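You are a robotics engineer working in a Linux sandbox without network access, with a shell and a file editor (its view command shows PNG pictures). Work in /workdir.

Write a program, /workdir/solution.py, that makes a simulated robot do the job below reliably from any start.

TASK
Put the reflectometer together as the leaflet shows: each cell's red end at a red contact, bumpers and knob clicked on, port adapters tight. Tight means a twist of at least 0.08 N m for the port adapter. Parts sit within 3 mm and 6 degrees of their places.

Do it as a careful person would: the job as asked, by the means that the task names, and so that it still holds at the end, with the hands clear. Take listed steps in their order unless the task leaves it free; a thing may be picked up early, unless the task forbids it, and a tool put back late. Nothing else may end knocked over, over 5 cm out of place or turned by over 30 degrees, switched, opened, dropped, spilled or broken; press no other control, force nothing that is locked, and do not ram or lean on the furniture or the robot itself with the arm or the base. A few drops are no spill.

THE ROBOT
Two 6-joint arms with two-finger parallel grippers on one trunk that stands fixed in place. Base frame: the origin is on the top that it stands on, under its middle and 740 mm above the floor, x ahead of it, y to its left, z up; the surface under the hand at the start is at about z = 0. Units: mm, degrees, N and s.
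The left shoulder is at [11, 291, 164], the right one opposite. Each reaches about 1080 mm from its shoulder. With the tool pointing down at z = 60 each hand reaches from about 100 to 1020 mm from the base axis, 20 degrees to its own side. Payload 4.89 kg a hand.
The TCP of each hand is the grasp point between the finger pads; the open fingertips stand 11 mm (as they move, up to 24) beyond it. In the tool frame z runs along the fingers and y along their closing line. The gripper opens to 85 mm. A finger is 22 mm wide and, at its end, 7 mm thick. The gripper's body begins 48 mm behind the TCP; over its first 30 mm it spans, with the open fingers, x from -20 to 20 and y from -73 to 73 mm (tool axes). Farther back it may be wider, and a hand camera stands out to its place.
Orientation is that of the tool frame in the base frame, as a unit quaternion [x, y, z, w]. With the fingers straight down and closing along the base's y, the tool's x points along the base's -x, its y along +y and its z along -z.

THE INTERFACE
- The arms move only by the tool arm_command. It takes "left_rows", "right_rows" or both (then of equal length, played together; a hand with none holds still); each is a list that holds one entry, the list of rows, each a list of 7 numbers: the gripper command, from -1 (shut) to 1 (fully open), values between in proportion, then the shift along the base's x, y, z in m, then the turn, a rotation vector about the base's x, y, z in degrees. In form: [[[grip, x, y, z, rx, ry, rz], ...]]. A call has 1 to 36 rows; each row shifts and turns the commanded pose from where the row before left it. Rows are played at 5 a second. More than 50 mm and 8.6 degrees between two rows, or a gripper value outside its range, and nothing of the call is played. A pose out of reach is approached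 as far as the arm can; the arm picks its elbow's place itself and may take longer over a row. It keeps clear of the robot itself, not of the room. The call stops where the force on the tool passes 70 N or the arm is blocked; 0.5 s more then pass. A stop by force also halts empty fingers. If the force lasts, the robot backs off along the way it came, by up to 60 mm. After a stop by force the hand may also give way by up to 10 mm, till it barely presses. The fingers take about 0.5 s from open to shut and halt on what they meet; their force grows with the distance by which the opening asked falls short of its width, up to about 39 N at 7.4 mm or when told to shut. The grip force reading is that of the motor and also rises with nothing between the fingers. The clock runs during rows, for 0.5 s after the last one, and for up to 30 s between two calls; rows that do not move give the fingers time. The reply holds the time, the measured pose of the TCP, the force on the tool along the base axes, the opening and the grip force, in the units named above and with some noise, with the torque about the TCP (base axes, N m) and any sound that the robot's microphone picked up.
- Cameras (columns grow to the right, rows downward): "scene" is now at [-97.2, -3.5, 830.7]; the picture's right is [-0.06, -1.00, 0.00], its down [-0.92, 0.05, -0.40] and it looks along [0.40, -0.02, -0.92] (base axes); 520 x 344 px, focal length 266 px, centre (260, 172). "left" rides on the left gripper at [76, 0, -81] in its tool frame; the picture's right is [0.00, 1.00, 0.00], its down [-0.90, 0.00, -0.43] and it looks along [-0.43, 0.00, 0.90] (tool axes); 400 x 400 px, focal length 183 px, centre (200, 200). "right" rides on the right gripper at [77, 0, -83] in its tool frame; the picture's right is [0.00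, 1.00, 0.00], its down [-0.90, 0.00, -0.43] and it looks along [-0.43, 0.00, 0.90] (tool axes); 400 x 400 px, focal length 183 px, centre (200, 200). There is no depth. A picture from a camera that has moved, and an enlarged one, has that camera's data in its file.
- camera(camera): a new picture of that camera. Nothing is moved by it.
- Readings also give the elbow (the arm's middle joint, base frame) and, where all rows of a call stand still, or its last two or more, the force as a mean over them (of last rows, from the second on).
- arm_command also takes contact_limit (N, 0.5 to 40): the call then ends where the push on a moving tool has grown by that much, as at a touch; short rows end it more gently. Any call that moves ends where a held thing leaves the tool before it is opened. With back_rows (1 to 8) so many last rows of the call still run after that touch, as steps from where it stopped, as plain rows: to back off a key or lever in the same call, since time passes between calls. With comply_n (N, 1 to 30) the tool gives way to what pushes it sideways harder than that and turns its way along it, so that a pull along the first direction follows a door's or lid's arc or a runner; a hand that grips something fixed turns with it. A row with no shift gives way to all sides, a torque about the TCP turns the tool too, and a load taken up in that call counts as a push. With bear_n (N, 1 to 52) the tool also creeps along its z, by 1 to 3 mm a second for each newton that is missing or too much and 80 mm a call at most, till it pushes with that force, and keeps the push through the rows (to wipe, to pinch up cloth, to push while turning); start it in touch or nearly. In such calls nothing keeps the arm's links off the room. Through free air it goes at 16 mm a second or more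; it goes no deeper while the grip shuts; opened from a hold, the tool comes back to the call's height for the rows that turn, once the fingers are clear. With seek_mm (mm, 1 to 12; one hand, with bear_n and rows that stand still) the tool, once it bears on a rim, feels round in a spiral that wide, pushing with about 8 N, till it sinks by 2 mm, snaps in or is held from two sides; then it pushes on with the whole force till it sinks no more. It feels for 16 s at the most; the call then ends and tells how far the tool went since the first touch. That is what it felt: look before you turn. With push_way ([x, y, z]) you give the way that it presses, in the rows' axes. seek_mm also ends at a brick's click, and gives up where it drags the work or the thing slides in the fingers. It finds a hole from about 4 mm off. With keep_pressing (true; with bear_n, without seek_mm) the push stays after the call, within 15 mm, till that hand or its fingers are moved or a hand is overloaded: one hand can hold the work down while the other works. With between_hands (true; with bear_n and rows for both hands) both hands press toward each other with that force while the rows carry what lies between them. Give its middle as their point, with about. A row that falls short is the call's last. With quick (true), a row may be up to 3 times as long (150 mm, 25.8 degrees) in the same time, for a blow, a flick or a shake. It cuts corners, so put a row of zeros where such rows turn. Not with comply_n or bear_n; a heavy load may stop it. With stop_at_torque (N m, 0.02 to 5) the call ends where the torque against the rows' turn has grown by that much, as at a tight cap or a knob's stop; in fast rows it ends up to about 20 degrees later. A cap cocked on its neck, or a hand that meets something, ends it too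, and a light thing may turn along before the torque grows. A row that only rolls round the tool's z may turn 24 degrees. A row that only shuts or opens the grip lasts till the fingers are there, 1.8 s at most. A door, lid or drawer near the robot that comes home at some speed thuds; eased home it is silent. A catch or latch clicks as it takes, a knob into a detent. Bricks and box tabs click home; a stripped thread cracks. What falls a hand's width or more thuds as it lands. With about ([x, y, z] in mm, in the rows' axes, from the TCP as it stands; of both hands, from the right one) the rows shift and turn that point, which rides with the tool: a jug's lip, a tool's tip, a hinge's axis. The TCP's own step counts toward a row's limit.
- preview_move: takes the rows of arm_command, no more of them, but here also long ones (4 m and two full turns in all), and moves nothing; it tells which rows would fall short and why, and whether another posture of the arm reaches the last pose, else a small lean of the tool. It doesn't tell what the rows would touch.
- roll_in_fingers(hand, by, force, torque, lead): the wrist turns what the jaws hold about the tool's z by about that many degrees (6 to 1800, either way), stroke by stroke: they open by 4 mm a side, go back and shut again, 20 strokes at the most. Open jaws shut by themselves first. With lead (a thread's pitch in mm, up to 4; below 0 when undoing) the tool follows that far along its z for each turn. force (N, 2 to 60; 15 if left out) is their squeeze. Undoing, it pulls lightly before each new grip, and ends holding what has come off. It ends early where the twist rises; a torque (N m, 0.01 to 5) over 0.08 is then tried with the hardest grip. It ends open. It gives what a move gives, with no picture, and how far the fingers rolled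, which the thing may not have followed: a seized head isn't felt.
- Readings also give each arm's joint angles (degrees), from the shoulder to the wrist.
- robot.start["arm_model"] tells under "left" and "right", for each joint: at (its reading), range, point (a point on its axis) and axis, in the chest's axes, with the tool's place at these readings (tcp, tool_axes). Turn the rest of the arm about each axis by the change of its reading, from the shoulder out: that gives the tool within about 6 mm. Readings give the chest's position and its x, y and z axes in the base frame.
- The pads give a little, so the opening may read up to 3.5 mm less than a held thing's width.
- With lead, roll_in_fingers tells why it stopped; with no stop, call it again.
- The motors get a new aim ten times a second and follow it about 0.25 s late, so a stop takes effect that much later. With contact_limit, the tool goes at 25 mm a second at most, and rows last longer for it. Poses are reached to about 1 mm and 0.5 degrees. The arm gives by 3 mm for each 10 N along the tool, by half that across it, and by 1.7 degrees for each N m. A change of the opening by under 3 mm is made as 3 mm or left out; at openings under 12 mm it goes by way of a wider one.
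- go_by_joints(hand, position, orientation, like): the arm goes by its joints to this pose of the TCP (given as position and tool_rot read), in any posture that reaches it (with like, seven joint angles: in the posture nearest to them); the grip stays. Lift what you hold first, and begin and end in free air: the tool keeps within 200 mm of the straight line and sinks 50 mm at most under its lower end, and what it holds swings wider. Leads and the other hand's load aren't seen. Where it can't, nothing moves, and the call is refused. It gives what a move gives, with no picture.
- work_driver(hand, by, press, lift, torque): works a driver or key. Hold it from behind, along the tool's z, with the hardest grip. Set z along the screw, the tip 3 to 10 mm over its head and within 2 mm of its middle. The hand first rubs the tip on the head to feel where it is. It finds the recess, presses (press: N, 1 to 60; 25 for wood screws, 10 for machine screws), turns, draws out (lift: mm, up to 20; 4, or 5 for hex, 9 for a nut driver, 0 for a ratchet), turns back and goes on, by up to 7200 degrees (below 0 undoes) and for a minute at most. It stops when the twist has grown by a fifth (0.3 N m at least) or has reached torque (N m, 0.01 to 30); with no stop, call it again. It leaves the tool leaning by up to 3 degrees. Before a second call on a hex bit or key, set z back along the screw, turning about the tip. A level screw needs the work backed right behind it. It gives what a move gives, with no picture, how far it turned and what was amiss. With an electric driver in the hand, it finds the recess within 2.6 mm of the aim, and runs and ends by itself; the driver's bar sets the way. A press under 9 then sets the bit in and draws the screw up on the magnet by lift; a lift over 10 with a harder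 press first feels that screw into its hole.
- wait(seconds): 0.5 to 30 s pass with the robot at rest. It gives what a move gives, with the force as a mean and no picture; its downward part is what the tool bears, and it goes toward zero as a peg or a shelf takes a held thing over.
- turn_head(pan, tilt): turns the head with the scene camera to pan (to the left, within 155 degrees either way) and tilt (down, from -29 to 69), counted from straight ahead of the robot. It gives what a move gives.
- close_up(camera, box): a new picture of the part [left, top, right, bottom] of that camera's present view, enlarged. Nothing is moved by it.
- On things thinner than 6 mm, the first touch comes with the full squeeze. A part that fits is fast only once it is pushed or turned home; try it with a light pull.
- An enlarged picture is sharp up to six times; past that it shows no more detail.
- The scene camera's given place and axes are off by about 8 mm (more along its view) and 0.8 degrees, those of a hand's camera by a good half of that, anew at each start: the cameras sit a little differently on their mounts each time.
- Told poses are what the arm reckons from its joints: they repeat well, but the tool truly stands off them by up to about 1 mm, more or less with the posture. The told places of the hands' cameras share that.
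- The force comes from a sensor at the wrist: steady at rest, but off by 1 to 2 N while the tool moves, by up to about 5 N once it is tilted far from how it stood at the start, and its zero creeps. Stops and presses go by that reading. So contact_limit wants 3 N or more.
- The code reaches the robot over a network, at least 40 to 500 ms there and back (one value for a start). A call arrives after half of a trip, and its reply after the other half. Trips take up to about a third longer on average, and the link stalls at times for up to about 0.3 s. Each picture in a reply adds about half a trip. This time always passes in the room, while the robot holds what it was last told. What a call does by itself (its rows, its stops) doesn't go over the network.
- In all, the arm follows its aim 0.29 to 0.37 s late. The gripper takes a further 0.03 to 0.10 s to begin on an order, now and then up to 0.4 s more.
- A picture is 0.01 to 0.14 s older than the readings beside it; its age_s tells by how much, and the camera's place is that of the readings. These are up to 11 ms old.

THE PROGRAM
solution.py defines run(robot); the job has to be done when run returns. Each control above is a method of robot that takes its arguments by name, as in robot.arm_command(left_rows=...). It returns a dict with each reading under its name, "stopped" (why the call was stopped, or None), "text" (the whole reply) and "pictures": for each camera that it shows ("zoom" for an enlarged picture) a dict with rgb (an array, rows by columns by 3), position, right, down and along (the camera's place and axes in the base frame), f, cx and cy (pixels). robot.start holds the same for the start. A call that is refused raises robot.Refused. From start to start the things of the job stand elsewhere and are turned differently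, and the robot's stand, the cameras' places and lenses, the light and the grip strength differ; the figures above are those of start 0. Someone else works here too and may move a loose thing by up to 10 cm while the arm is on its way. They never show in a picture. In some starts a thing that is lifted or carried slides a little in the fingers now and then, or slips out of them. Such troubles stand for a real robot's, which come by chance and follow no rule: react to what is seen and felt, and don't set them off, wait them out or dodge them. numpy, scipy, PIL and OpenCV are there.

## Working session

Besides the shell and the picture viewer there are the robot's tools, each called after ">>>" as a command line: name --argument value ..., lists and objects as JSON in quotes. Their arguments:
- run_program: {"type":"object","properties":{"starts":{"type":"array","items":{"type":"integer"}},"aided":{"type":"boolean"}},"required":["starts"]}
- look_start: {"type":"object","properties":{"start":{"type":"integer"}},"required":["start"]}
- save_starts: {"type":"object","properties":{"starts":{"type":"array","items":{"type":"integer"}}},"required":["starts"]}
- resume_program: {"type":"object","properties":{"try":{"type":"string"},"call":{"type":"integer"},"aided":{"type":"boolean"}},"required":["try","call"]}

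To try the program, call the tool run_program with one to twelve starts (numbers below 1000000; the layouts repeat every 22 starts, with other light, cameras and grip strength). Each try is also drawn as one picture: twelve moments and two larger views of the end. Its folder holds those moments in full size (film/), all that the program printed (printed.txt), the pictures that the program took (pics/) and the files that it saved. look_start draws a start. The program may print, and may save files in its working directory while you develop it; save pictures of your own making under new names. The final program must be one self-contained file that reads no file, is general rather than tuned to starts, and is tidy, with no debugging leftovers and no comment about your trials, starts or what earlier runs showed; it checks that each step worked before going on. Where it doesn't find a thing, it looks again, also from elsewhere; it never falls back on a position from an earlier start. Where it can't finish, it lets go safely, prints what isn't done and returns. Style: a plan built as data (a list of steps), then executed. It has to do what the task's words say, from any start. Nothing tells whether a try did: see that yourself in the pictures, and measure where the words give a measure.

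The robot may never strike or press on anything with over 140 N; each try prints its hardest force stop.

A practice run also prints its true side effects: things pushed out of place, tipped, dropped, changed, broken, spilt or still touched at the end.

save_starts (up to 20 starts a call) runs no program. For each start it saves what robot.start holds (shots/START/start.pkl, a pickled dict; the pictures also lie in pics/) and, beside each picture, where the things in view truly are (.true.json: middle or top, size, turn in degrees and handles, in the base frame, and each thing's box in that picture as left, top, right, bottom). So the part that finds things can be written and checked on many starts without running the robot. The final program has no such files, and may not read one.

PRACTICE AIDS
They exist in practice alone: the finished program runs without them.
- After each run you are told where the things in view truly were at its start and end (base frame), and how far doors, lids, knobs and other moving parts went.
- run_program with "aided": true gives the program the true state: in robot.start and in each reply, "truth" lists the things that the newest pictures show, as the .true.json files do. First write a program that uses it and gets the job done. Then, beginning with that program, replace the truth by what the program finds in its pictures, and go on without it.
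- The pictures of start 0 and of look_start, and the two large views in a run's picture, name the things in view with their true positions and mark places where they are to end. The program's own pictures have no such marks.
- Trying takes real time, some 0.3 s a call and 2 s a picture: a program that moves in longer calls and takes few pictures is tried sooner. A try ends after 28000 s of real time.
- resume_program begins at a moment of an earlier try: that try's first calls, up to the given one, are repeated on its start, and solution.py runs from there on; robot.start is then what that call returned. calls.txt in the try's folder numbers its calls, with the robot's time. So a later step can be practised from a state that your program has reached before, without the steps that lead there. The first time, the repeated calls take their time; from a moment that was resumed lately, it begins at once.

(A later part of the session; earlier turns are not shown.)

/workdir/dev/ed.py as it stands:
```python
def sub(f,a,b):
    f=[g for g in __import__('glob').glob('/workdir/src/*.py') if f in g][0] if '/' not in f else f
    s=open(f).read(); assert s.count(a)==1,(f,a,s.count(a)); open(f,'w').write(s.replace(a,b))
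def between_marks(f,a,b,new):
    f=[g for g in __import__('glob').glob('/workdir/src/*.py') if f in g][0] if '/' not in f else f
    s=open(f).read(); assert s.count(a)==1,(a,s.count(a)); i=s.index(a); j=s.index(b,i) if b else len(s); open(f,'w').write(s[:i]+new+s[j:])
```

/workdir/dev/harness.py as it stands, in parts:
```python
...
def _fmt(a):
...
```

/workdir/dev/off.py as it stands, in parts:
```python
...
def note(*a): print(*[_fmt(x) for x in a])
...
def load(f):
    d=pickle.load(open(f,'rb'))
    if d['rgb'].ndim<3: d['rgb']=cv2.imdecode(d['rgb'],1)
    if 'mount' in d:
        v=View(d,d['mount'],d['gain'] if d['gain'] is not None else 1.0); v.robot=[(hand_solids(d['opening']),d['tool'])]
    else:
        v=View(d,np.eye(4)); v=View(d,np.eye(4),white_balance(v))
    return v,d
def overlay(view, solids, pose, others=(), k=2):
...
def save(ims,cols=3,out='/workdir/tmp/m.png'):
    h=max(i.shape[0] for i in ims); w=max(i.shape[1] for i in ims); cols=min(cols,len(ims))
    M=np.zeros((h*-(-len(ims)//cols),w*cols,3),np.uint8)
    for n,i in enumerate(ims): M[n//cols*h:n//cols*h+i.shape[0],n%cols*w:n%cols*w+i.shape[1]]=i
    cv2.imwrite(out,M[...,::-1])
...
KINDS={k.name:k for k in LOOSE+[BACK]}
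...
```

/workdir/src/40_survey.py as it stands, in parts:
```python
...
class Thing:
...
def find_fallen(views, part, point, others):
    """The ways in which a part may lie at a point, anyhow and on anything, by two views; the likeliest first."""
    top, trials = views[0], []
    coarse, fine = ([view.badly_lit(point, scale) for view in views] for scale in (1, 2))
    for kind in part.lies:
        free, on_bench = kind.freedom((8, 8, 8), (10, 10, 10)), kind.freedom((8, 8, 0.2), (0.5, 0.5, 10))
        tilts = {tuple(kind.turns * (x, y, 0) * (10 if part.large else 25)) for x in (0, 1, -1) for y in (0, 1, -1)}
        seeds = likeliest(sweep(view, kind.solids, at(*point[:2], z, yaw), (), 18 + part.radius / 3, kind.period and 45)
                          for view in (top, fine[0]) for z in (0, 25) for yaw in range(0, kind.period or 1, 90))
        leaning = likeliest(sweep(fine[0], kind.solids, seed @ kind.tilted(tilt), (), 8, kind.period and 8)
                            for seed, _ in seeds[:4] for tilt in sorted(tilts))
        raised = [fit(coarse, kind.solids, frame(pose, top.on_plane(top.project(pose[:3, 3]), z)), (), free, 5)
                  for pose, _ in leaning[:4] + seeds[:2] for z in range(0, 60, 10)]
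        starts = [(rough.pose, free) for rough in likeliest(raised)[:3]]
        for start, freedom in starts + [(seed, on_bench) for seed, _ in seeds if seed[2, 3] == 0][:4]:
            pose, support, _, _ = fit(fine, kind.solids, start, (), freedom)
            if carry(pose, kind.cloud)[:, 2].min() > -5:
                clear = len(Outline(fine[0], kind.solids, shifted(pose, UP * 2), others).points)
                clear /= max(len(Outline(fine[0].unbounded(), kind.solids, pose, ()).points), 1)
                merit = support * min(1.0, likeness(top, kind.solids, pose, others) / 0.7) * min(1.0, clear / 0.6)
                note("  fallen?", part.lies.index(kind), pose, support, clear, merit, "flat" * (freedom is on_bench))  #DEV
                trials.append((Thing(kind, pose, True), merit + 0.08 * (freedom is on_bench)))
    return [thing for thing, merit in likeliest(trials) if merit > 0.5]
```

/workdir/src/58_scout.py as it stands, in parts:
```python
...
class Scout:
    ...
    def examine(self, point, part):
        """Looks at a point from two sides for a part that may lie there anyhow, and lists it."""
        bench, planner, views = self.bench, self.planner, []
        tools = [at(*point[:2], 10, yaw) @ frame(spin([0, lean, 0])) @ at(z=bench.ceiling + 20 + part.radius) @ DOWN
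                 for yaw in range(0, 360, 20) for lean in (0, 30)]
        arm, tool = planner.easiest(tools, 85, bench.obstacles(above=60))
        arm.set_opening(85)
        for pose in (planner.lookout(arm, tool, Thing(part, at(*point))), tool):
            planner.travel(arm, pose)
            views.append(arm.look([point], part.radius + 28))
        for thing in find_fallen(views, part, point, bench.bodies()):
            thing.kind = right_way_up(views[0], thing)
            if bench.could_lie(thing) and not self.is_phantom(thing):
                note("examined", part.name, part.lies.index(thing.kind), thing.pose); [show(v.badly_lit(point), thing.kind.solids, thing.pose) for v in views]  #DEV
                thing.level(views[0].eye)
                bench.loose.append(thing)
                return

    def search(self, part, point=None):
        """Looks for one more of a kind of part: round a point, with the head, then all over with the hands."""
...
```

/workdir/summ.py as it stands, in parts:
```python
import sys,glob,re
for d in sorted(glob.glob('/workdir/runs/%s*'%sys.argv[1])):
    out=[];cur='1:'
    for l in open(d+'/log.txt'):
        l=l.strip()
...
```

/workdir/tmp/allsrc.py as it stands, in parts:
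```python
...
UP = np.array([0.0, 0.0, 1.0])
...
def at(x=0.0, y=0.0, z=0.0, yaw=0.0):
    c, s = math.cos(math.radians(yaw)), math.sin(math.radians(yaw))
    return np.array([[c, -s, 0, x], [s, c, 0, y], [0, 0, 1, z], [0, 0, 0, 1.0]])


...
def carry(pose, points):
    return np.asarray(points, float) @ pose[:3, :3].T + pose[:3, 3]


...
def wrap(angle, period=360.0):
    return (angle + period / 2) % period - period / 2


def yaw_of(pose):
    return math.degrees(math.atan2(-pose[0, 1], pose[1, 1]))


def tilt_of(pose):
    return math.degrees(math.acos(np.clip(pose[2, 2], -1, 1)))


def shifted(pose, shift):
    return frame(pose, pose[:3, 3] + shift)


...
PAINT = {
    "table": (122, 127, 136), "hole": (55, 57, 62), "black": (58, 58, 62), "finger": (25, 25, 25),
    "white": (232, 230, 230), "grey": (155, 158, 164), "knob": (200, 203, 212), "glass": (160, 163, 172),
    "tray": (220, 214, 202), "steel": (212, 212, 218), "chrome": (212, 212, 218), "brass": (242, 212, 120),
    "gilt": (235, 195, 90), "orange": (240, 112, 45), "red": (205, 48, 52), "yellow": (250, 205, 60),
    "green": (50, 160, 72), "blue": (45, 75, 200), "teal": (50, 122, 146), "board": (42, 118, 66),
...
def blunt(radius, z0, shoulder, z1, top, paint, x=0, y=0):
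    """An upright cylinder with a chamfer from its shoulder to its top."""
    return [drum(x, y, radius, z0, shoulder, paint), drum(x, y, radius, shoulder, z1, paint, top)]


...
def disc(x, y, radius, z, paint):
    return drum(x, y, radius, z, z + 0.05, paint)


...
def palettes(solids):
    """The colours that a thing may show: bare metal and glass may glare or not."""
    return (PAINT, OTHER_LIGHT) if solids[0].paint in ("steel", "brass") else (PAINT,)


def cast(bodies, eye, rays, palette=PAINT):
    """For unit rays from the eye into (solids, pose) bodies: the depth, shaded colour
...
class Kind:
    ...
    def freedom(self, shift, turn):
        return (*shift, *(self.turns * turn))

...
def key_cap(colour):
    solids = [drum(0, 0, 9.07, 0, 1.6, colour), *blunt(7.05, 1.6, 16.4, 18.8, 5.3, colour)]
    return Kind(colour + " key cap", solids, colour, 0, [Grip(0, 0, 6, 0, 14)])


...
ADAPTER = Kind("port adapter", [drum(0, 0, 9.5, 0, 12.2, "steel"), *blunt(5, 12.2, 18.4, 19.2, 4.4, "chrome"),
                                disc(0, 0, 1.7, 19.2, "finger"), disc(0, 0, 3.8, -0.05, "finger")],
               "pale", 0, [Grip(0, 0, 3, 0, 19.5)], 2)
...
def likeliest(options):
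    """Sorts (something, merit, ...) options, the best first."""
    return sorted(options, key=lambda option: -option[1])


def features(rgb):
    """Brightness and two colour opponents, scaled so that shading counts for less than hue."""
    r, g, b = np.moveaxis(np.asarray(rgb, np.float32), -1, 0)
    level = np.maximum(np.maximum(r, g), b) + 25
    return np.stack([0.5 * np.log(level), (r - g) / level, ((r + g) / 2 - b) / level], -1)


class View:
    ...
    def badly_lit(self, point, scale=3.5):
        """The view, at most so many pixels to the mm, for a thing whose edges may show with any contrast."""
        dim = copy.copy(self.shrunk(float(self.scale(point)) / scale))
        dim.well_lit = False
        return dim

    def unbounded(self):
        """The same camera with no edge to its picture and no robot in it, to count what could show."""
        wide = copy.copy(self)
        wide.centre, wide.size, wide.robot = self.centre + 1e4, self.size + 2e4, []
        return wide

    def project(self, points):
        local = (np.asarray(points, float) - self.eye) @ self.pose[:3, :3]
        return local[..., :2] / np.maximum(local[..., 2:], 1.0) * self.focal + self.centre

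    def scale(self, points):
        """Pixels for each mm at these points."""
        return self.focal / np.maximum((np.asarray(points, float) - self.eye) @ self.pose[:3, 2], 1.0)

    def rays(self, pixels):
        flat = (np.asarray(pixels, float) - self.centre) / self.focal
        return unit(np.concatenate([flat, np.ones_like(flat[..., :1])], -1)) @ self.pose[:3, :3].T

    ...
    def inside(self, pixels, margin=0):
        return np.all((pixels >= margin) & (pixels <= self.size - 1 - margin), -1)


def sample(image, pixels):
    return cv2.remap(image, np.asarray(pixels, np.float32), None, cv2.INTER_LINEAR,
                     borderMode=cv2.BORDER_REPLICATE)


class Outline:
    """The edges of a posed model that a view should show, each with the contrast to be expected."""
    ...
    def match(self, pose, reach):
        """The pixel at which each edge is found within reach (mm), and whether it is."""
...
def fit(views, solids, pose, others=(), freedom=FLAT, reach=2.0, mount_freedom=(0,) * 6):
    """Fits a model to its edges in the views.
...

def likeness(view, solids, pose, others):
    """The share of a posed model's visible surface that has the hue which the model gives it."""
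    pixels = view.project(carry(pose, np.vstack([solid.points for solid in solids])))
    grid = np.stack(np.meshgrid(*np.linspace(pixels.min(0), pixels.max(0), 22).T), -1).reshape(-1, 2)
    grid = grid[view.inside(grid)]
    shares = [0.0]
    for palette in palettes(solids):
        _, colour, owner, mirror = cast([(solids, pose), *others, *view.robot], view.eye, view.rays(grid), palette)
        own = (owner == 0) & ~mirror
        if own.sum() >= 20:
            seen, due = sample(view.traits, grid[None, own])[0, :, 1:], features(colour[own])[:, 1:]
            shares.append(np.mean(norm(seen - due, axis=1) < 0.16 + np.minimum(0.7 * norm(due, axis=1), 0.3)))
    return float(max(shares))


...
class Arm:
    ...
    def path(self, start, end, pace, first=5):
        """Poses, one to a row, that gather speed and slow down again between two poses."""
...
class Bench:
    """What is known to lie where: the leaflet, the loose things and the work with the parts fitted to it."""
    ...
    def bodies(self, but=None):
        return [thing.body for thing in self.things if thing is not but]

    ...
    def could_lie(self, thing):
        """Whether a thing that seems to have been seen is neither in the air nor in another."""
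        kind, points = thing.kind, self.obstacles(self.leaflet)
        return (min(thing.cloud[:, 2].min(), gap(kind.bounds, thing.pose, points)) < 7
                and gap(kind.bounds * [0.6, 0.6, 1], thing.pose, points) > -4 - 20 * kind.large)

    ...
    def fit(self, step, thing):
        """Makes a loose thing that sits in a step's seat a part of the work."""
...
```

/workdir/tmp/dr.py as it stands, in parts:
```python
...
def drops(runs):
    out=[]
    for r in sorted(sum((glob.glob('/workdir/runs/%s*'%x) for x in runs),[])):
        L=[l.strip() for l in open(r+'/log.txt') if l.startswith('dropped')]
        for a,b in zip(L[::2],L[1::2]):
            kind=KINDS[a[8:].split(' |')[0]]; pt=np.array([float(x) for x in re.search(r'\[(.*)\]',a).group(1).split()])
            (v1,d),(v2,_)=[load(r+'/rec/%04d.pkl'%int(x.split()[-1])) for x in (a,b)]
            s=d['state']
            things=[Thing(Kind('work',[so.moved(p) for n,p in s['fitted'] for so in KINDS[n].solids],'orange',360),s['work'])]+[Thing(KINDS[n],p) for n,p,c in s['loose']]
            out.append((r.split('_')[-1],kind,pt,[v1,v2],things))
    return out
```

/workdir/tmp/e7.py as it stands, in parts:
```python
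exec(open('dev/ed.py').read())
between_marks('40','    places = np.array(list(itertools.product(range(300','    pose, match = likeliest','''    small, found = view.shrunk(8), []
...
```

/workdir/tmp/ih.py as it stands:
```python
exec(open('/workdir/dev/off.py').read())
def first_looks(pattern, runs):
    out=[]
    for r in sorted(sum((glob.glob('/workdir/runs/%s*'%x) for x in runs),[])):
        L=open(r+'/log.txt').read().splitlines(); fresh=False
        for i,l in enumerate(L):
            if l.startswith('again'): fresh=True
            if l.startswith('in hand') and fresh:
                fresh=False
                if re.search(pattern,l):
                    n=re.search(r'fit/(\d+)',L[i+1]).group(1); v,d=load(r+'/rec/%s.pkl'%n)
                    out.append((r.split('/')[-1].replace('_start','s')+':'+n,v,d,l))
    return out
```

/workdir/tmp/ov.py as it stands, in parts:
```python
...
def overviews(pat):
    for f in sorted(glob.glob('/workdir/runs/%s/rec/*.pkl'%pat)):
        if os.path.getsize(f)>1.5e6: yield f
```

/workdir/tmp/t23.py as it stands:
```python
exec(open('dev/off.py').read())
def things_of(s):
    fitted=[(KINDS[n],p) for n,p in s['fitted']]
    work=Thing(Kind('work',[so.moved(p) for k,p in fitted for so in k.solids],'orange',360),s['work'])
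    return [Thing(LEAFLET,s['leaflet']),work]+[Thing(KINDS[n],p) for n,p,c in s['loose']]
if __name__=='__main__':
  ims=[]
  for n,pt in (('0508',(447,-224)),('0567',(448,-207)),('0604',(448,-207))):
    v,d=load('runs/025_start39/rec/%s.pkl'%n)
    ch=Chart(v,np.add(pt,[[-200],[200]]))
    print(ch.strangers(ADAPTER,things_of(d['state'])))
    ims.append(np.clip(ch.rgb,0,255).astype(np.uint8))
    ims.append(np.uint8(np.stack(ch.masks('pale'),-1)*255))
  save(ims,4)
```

View /workdir/tmp/m.png

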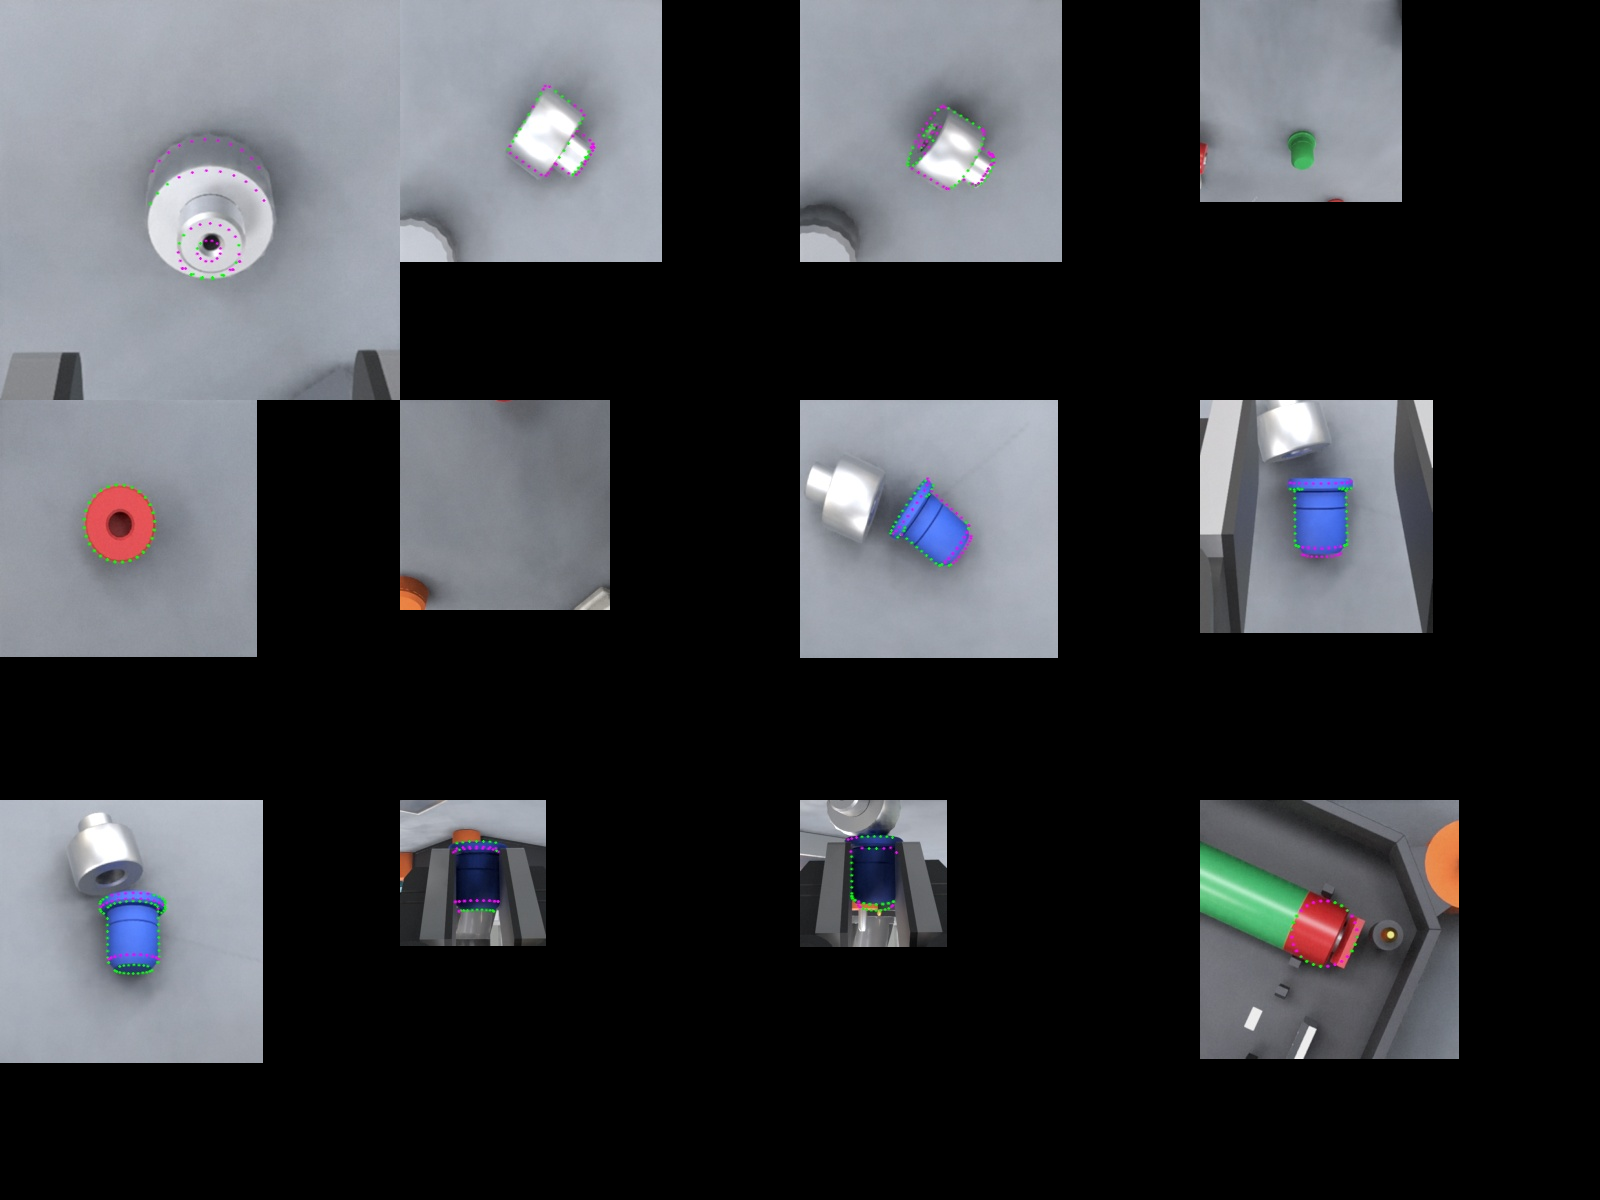

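```bash
cd /workdir && cat > tmp/t24.py <<'E'
exec(open('dev/off.py').read())
R='runs/026_start42/rec/'
def crop(v,sol,p,half=19,size=400,draw=True):
    b=v.badly_lit(p[:3,3],9)
    im=overlay(b,sol,p,(),3) if draw else overlay(b,sol,shifted(p,(500,0,0)),(),3)
    c=(v.project(p[:3,3]+UP*9)+.5)*3; h=half*v.scale(p[:3,3])*3
    return cv2.resize(cv2.getRectSubPix(im,(int(2*h),int(2*h)),tuple(c)),(size,size),interpolation=cv2.INTER_AREA)
if __name__=='__main__':
  ims=[]
  k=ADAPTER.lies[1]
  for ns,p in ((['0024','0026','0123','0125'],at(356.9,-292.7,0,17)),(['0139','0141','0192','0350'],at(438,-244,0,-36))):
    vs=[load(R+n+'.pkl')[0] for n in ns if os.path.exists(R+n+'.pkl')]
    f=[v.badly_lit(p[:3,3],3) for v in vs]
    rs=likeliest(fit(f,k.solids,p@at(x,y,0,a),(),k.freedom((3,3,.3),(1,1,5))) for x in (-1,0,1) for y in (-1,0,1) for a in (-4,0,4))
    note(*[x for r in rs[::6] for x in (r.pose,r.support)])
    ims+=[crop(v,k.solids,rs[0].pose) for v in vs]
  save(ims,4)
E
python3 tmp/t24.py
```

```text
<357.08 -293.10 -0.05 y15.52 t0.27> 0.49 <357.07 -293.04 -0.06 y15.70 t0.27> 0.47 <357.07 -293.05 -0.06 y16.34 t0.20> 0.46 <356.96 -292.86 -0.04 y17.43 t0.18> 0.43 <356.88 -292.64 -0.02 y17.82 t0.25> 0.42
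<437.10 -244.85 0.03 y-34.31 t0.20> 0.49 <437.18 -244.71 -0.00 y-35.30 t0.18> 0.47 <437.14 -244.75 -0.03 y-33.72 t0.27> 0.46 <437.89 -243.73 0.03 y-33.42 t0.23> 0.42 <438.13 -243.84 -0.00 y-33.68 t0.04> 0.39
```

View /workdir/tmp/m.png

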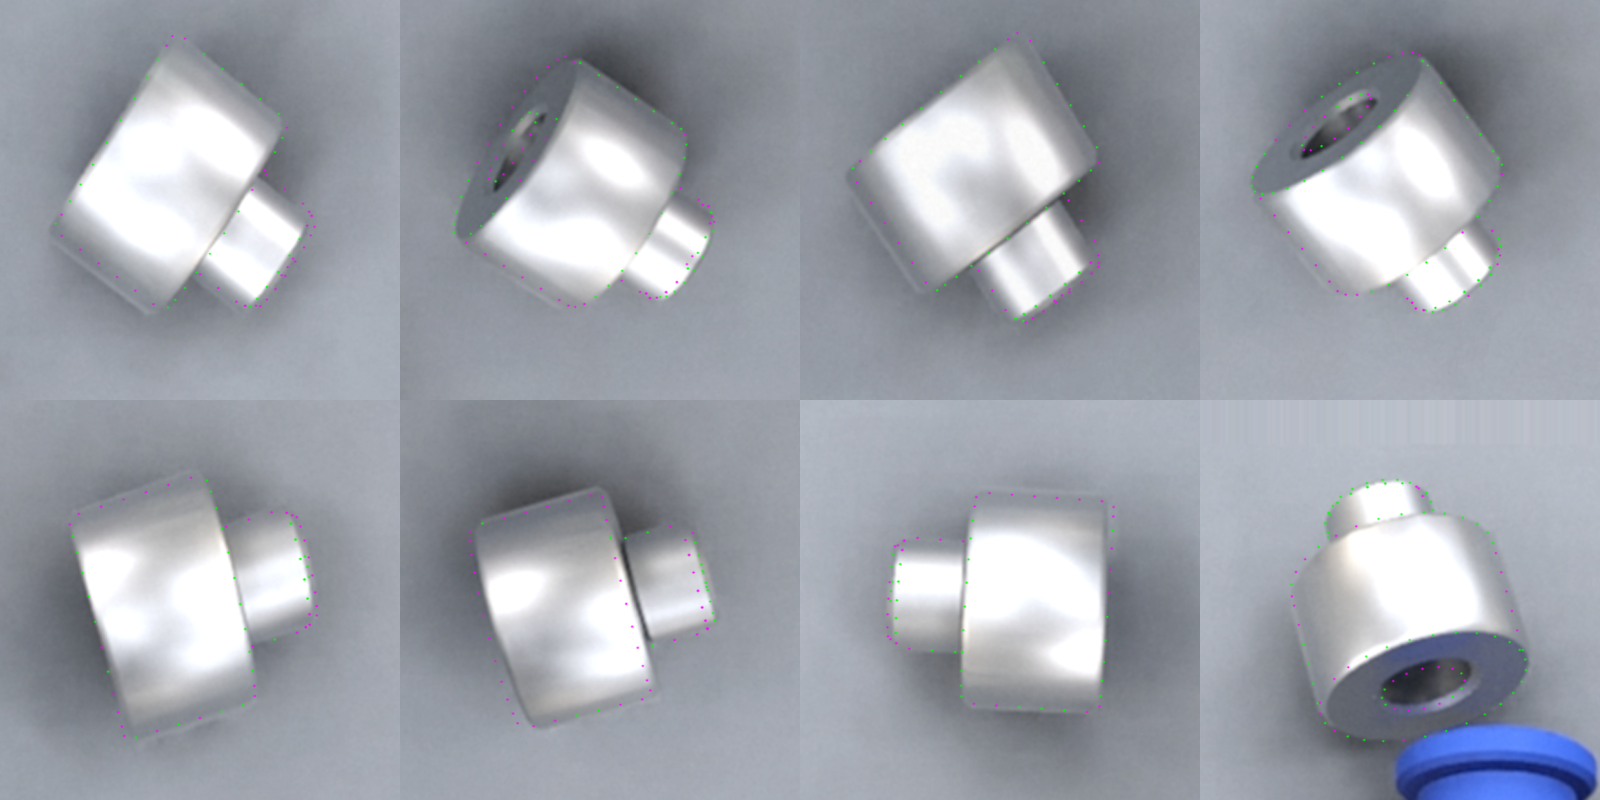

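```bash
cd /workdir && cat > tmp/t25.py <<'E'
"""replays examinations offline: t25.py runglob [name regex] [verbose]"""
exec(open('tmp/t23.py').read().split("if __name__")[0])
import multiprocessing as mp, time
def cases(pattern):
    out=[]
    for r in sorted(sum((glob.glob('runs/%s*'%p) for p in pattern.split(',')),[])):
        if not os.path.exists(r+'/log.txt'): continue
        L=open(r+'/log.txt').read().splitlines(); recs=sorted(int(os.path.basename(f)[:4]) for f in glob.glob(r+'/rec/*.pkl'))
        name='cell'; n=0
        for i,l in enumerate(L):
            m=re.match(r'(?:=== step \d+|pick|DROPPED) ([a-z ]+?) (call|<|\d)',l)
            if m: name=m[1]
            m=re.match(r'\s+#(\d+)',l)
            if m: n=int(m[1])
            if 'fallen?' in l and 'fallen?' not in L[i-1]:
                b=min(x for x in recs if x>n); a=max(x for x in recs if x<b)
                j=i
                while j<len(L) and re.match(r'\s*(fallen|mark)',L[j]): j+=1
                out.append((r,a,b,name,L[j][:70] if j<len(L) and L[j].startswith('examined') else ''))
    return out
def do(c):
    global note
    r,a,b,name,was=c; log=[]
    note=lambda *x: log.append(x)
    (v1,d1),(v2,d2)=load(r+'/rec/%04d.pkl'%a),load(r+'/rec/%04d.pkl'%b)
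    T=d2['tool']; p=T[:3,3]+T[:3,2]*(10-T[2,3])/T[2,2]
    bench=Bench([]); bench.leaflet,bench.work,*bench.loose=things_of(d2['state'])
    t=time.process_time(); part=KINDS[name]
    found=[x for x in find_fallen([v1,v2],part,p,bench.bodies()) if bench.could_lie(x)]
    rows=sorted([x for x in log if 'fallen' in x[0] and bench.could_lie(Thing(part.lies[x[1]],x[2]))],key=lambda x:-x[5])
    s='%s:%d %-8s %s %.0fs '%(r[5:].replace('_start','s'),a,name[:8],'OK' if found else '--',time.process_time()-t)
    if rows:
        x=rows[0]; s+='%d <%.0f %.0f %.1f y%.0f t%.0f> '%(x[1],*x[2][:3,3],yaw_of(x[2]),tilt_of(x[2]))+' '.join(_fmt(y) for y in x[3:])
        o=[y for y in rows if y[1]!=x[1] or norm((y[2]-x[2])[:3,3])>4 or abs(wrap(yaw_of(y[2])-yaw_of(x[2]),part.lies[x[1]].period or 1))>15]
        if o: s+=' next %d %.2f'%(o[0][1],o[0][5])
    return s+(' WAS'+was.split(name)[1][:3] if was else '')
if __name__=='__main__':
    C=[c for c in cases(sys.argv[1]) if re.search(sys.argv[2] if len(sys.argv)>2 else '',c[3]+':%d'%c[1]) and not('025_start39' in c[0] and c[1]>645)]
    with mp.Pool(2) as P:
        for s in P.imap(do,C): print(s)
E
cat > tmp/e.py <<'E'
exec(open('dev/ed.py').read())
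sub('20','''*blunt(7.05, 1.6, 16.4, 18.8, 5.3, colour)]''','''*blunt(7.05, 1.6, 16.4, 18.8, 5.3, colour),
              disc(0, 0, 3.1, -0.05, "hole")]''')
sub('20','disc(0, 0, 3.8, -0.05, "finger")','disc(0, 0, 4.1, -0.05, "finger")')
between_marks('30','def likeness(',None,'''def surface(view, solids, pose, others, palette=PAINT):
    """Pixels all over what shows of a posed model, but for mirrors, and the colours that the model gives them."""
    pixels = view.project(carry(pose, np.vstack([solid.points for solid in solids])))
    grid = np.stack(np.meshgrid(*np.linspace(pixels.min(0), pixels.max(0), 22).T), -1).reshape(-1, 2)
    grid = grid[view.inside(grid)]
    _, colour, owner, mirror = cast([(solids, pose), *others, *view.robot], view.eye, view.rays(grid), palette)
    return grid[(owner == 0) & ~mirror], colour[(owner == 0) & ~mirror]


def has_hue(view, pixels, colours):
    seen, due = sample(view.traits, pixels[None])[0, :, 1:], features(colours)[:, 1:]
    return norm(seen - due, axis=1) < 0.16 + np.minimum(0.7 * norm(due, axis=1), 0.3)


def likeness(view, solids, pose, others):
    """The share of a posed model's visible surface that has the hue which the model gives it."""
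    surfaces = [surface(view, solids, pose, others, palette) for palette in palettes(solids)]
    return max([0.0] + [has_hue(view, pixels, colours).mean() for pixels, colours in surfaces if len(pixels) >= 20])


def novelty(view, solids, pose, others):
    """The share of a posed model's visible surface where no other thing would account for what is seen."""
    pixels, _ = surface(view, solids, pose, others)
    _, colours, owner, _ = cast([*others, *view.robot], view.eye, view.rays(pixels))
    return np.mean((owner < 0) | ~has_hue(view, pixels, colours)) if len(pixels) else 0.0
''')
between_marks('40','''            pose, support, _, _ = fit(fine, kind.solids, start, (), freedom)''',None,'''            pose = fit(fine, kind.solids, start, (), freedom).pose
            if carry(pose, kind.cloud)[:, 2].min() > -5:
                support = np.mean([fit([view], kind.solids, pose, (), kind.freedom((0.5,) * 3, (1,) * 3), 1.2).support
                                   for view in fine])
                clear = len(Outline(fine[0], kind.solids, shifted(pose, UP * 2), others).points)
                clear /= max(len(Outline(fine[0].unbounded(), kind.solids, pose, ()).points), 1)
                merit = support * min(1.0, likeness(top, kind.solids, pose, others) / 0.7) * min(1.0, clear / 0.6)
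                merit += 0.15 * novelty(top, kind.solids, pose, others) + 0.05 * (freedom is on_bench)
                note("  fallen?", part.lies.index(kind), pose, support, clear, merit, "flat" * (freedom is on_bench))  #DEV
                trials.append((Thing(kind, pose, True), merit))
    return [thing for thing, merit in likeliest(trials) if merit > 0.62]
''')
E
python3 tmp/e.py; time python3 tmp/t25.py 026,025_start39,023_start21 'adapter|cap|bump'
```

```text
023s21:428 corner b OK 4s 2 <408 201 -0.0 y0 t0> 1.00 1.00 1.20 flat next 0 0.89 WAS 2 
023s21:572 port ada OK 10s 0 <369 -175 -1.1 y0 t4> 0.84 1.00 0.99  next 2 0.81 WAS 0 
023s21:591 port ada OK 10s 0 <355 -149 -2.4 y-0 t2> 0.81 1.00 0.96  next 2 0.76 WAS 0 
025s39:511 port ada -- 10s 1 <448 -200 7.1 y-66 t24> 0.42 1.00 0.57  next 3 0.56
025s39:513 port ada -- 2s 0 <573 -187 -0.0 y-0 t0> 0.05 0.00 0.05 flat next 1 0.05
025s39:521 port ada -- 13s 1 <509 -177 0.0 y179 t0> 0.32 0.65 0.34 flat next 1 0.28
025s39:526 port ada -- 10s 0 <534 -121 -0.0 y0 t0> 0.29 0.00 0.05 flat next 0 0.05
025s39:548 port ada -- 10s 3 <396 297 15.1 y-88 t25> 0.45 0.90 0.56  next 2 0.31
025s39:570 port ada -- 10s 1 <507 -190 0.0 y167 t0> 0.35 0.66 0.38 flat next 0 0.29
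025s39:572 port ada -- 4s 0 <571 -190 -0.0 y-0 t0> 0.05 0.00 0.05 flat next 1 0.05
025s39:580 port ada -- 9s 0 <385 -126 0.0 y0 t0> 0.09 0.07 0.21 flat next 1 0.20
025s39:585 port ada -- 9s 1 <398 -102 0.0 y-141 t0> 0.19 0.57 0.37 flat next 1 0.30
025s39:607 port ada -- 9s 1 <447 -201 -0.0 y10 t0> 0.42 1.05 0.62 flat next 3 0.56
025s39:609 port ada -- 2s 0 <570 -191 -0.0 y-0 t0> 0.05 0.00 0.05 flat next 1 0.05
025s39:617 port ada -- 10s 1 <507 -181 -0.0 y-179 t0> 0.36 0.66 0.41 flat next 0 0.25
025s39:622 port ada -- 10s 3 <388 -107 0.0 y-139 t0> 0.16 0.13 0.21 flat next 3 0.20
025s39:638 port ada -- 7s 1 <508 -105 0.0 y-10 t0> 0.32 0.71 0.41 flat next 3 0.36 WAS 1 
026s42:24 port ada OK 9s 3 <358 -292 0.5 y18 t33> 0.55 1.00 0.70  next 1 0.60 WAS 1 
026s42:35 port ada -- 12s 1 <357 -291 0.0 y10 t0> 0.42 1.00 0.62 flat next 3 0.50
026s42:40 port ada -- 10s 1 <434 -177 -1.5 y85 t9> 0.35 0.78 0.49  next 2 0.30
026s42:45 port ada -- 10s 1 <381 -149 -2.1 y-5 t4> 0.29 0.85 0.43  next 1 0.39
026s42:65 port ada -- 10s 3 <454 342 -0.0 y-72 t0> 0.20 0.37 0.25 flat next 0 0.25
026s42:70 port ada -- 10s 0 <427 400 6.5 y0 t4> 0.34 0.51 0.22  next 1 0.08
026s42:75 port ada -- 9s 0 <391 390 0.0 y0 t0> 0.24 0.00 0.05 flat next 1 0.05
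026s42:80 port ada -- 9s 2 <254 283 0.0 y0 t0> 0.09 0.59 0.11 flat next 1 0.11
026s42:113 port ada -- 9s 1 <407 -108 -0.0 y-102 t0> 0.31 0.98 0.49 flat next 3 0.35
026s42:118 port ada OK 9s 1 <437 -245 -0.0 y-36 t0> 0.53 1.00 0.73 flat next 3 0.54
026s42:123 port ada OK 9s 1 <357 -293 0.0 y17 t0> 0.52 1.00 0.72 flat next 2 0.53 WAS 1 
026s42:134 port ada -- 10s 1 <356 -291 -0.2 y13 t4> 0.45 1.00 0.60  next 3 0.53
026s42:139 port ada OK 10s 1 <438 -244 -0.0 y-36 t0> 0.58 1.00 0.78 flat next 1 0.77 WAS 1 
026s42:151 port ada OK 11s 1 <357 -294 -1.1 y13 t2> 0.56 1.00 0.71  next 1 0.57
026s42:156 port ada -- 11s 1 <440 -244 5.0 y146 t8> 0.43 1.00 0.58  next 1 0.56
026s42:161 port ada -- 12s 1 <318 -54 0.0 y-90 t0> 0.24 0.45 0.36 flat next 2 0.33
026s42:182 port ada -- 11s 0 <498 -420 4.8 y9 t43> 0.45 0.72 0.48  next 0 0.46
026s42:187 port ada -- 10s 1 <414 -109 0.0 y-90 t0> 0.27 0.98 0.46 flat next 1 0.42
026s42:192 port ada OK 10s 1 <438 -243 -0.0 y-35 t0> 0.62 1.00 0.82 flat next 1 0.61 WAS 1 
026s42:203 port ada OK 11s 1 <437 -247 0.0 y-28 t0> 0.44 1.00 0.64 flat next 3 0.54
026s42:208 port ada OK 10s 1 <357 -294 -0.7 y15 t4> 0.55 0.99 0.70  next 3 0.60
026s42:213 port ada -- 12s 1 <315 -56 0.0 y-57 t0> 0.13 0.52 0.31 flat next 3 0.31
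026s42:218 port ada -- 10s 0 <534 -319 4.5 y-12 t47> 0.40 0.76 0.52  next 1 0.35
026s42:239 port ada -- 10s 1 <386 -153 0.0 y-6 t0> 0.23 1.00 0.41 flat next 0 0.24
026s42:244 port ada -- 10s 1 <407 -108 -0.0 y-96 t0> 0.25 0.96 0.43 flat next 3 0.31
026s42:249 port ada OK 10s 1 <436 -247 -0.0 y-35 t0> 0.46 1.00 0.66 flat next 1 0.53
026s42:254 port ada -- 10s 0 <497 -420 3.4 y7 t40> 0.47 0.69 0.50  next 0 0.50
026s42:288 red key  OK 4s 2 <298 136 0.0 y-0 t0> 0.99 1.00 1.19 flat next 0 0.54 WAS 2 
026s42:299 red key  OK 4s 2 <298 136 0.0 y-0 t0> 0.98 1.00 1.18 flat next 0 0.54 WAS 2 
026s42:310 red key  OK 5s 2 <298 137 -0.0 y-0 t0> 0.97 1.00 1.17 flat next 0 0.57
026s42:315 red key  OK 4s 1 <169 45 -0.0 y84 t0> 0.57 0.51 0.66 flat next 2 0.61 WAS 2 
026s42:342 blue key OK 4s 1 <414 -233 -0.0 y132 t0> 0.61 1.00 0.81 flat next 1 0.61 WAS 1 
real	3m40.029s
user	7m13.766s
sys	0m0.255s
```

```bash
cd /workdir && cat > tmp/t26.py <<'E'
exec(open('dev/off.py').read())
def crisp(traits):
    def slopes(im):
        return np.sum((cv2.Sobel(im, -1, 1, 0) + 1j*cv2.Sobel(im, -1, 0, 1))**2,2)/64
    fine=slopes(traits); coarse=slopes(cv2.GaussianBlur(traits,(0,0),2.5))
    sharp=abs(fine)**.5-1.2*abs(coarse)**.5
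    return fine/(abs(fine)+1e-12)*np.clip((sharp-.003)/.008,0,1)
ims=[];ims2=[]
for r,n,p in (('025_start39',511,(453,-207)),('025_start39',513,(453,-207)),('026_start42',35,(357,-293)),('026_start42',37,(357,-293)),('026_start42',156,(437,-244)),('026_start42',203,(437,-244)),('023_start21',572,(369,-175)),('026_start42',342,(414,-233))):
    v=load('runs/%s/rec/%04d.pkl'%(r,n))[0]; P=np.r_[p,10]; b=v.badly_lit(P,3.5)
    E=crisp(b.traits)
    im=cv2.cvtColor(np.float32(np.stack([np.degrees(np.angle(E))%360,np.ones(E.shape)*.7,abs(E)*255],-1)),cv2.COLOR_HSV2RGB)
    c=tuple(b.project(P))
    ims.append(cv2.resize(cv2.getRectSubPix(np.uint8(im),(133,133),c),(399,399)))
save(ims,4)
E
python3 tmp/t26.py
```

```text
(no output)
```

View /workdir/tmp/m.png

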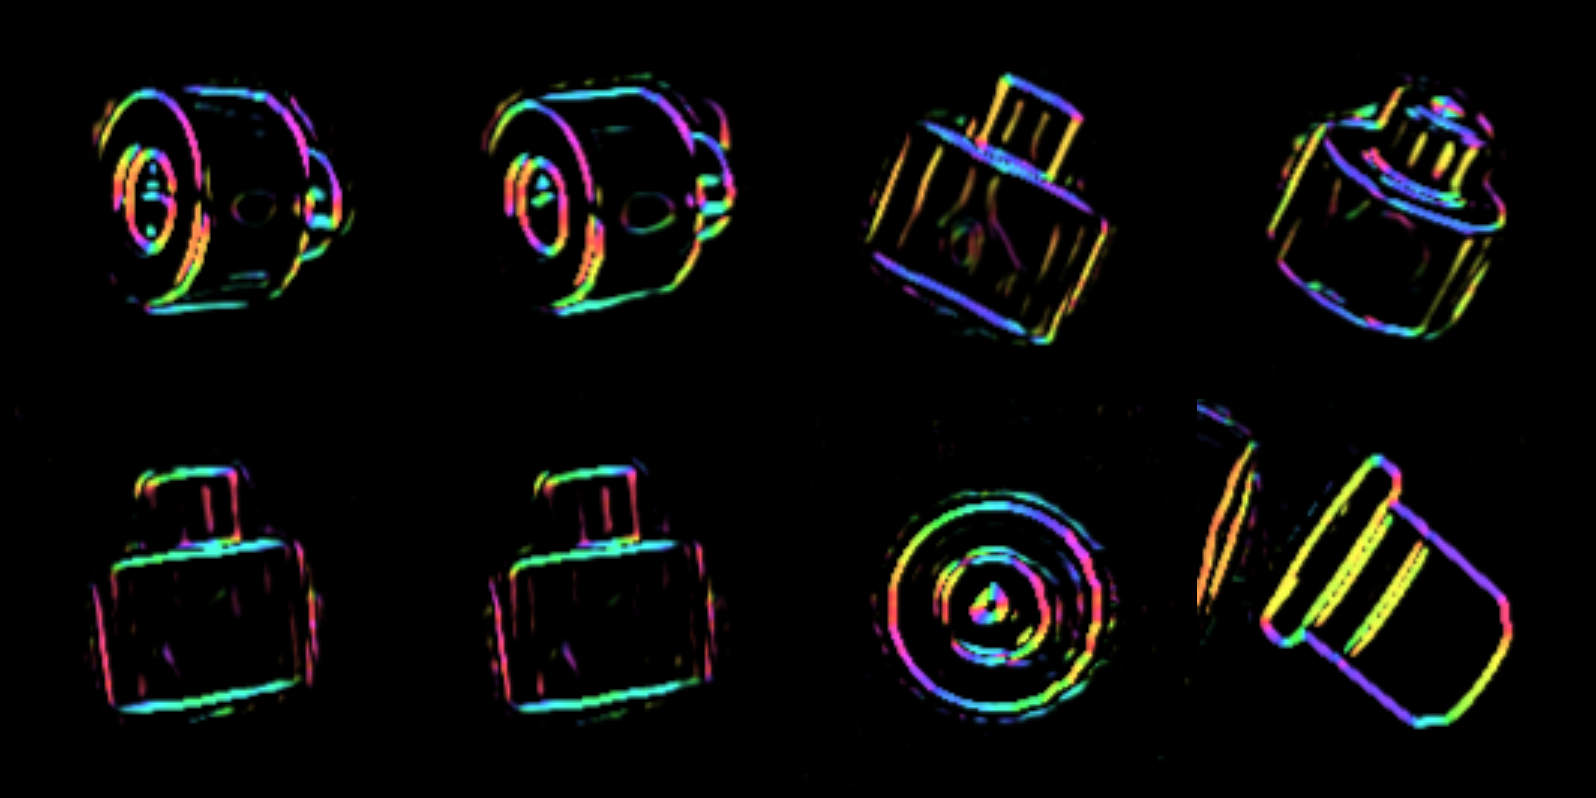

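```bash
cd /workdir && cat tmp/t7.py; cp -r src tmp/src_026
```

```text
exec(open('/workdir/tmp/ih.py').read())
class A: pass
notes=[]
def note(*a): notes.append(a)
import collections; S=collections.defaultdict(list)
for tag,v,d,l in first_looks(sys.argv[1],['018']):
    arm=A(); arm.held=KINDS[d['held']]; arm.width=min((g.width for g in arm.held.grips),key=lambda w:abs(w-d['opening']))
    arm.hold=d['hold']; arm.pose=d['tool']; arm.load=Thing(arm.held,arm.pose@arm.hold); arm.look=lambda *a:v
    sc=A(); sc.bench=A(); sc.bench.bodies=lambda:state_bodies(d['state']); notes.clear()
    Scout.find_hold(sc,arm)
    S[arm.held.name].append(round(notes[0][2],2))
    ch=inv(d['hold'])@arm.hold
    if norm(ch[:3,3])>1.6 or norm(spin_of(ch))>2 or notes[0][2]<.5: print(tag,l[8:],'\n      ',*[_fmt(x) for x in notes[-1]],'=>',_fmt(ch))
for k,v in S.items(): print(k,sorted(v))
```

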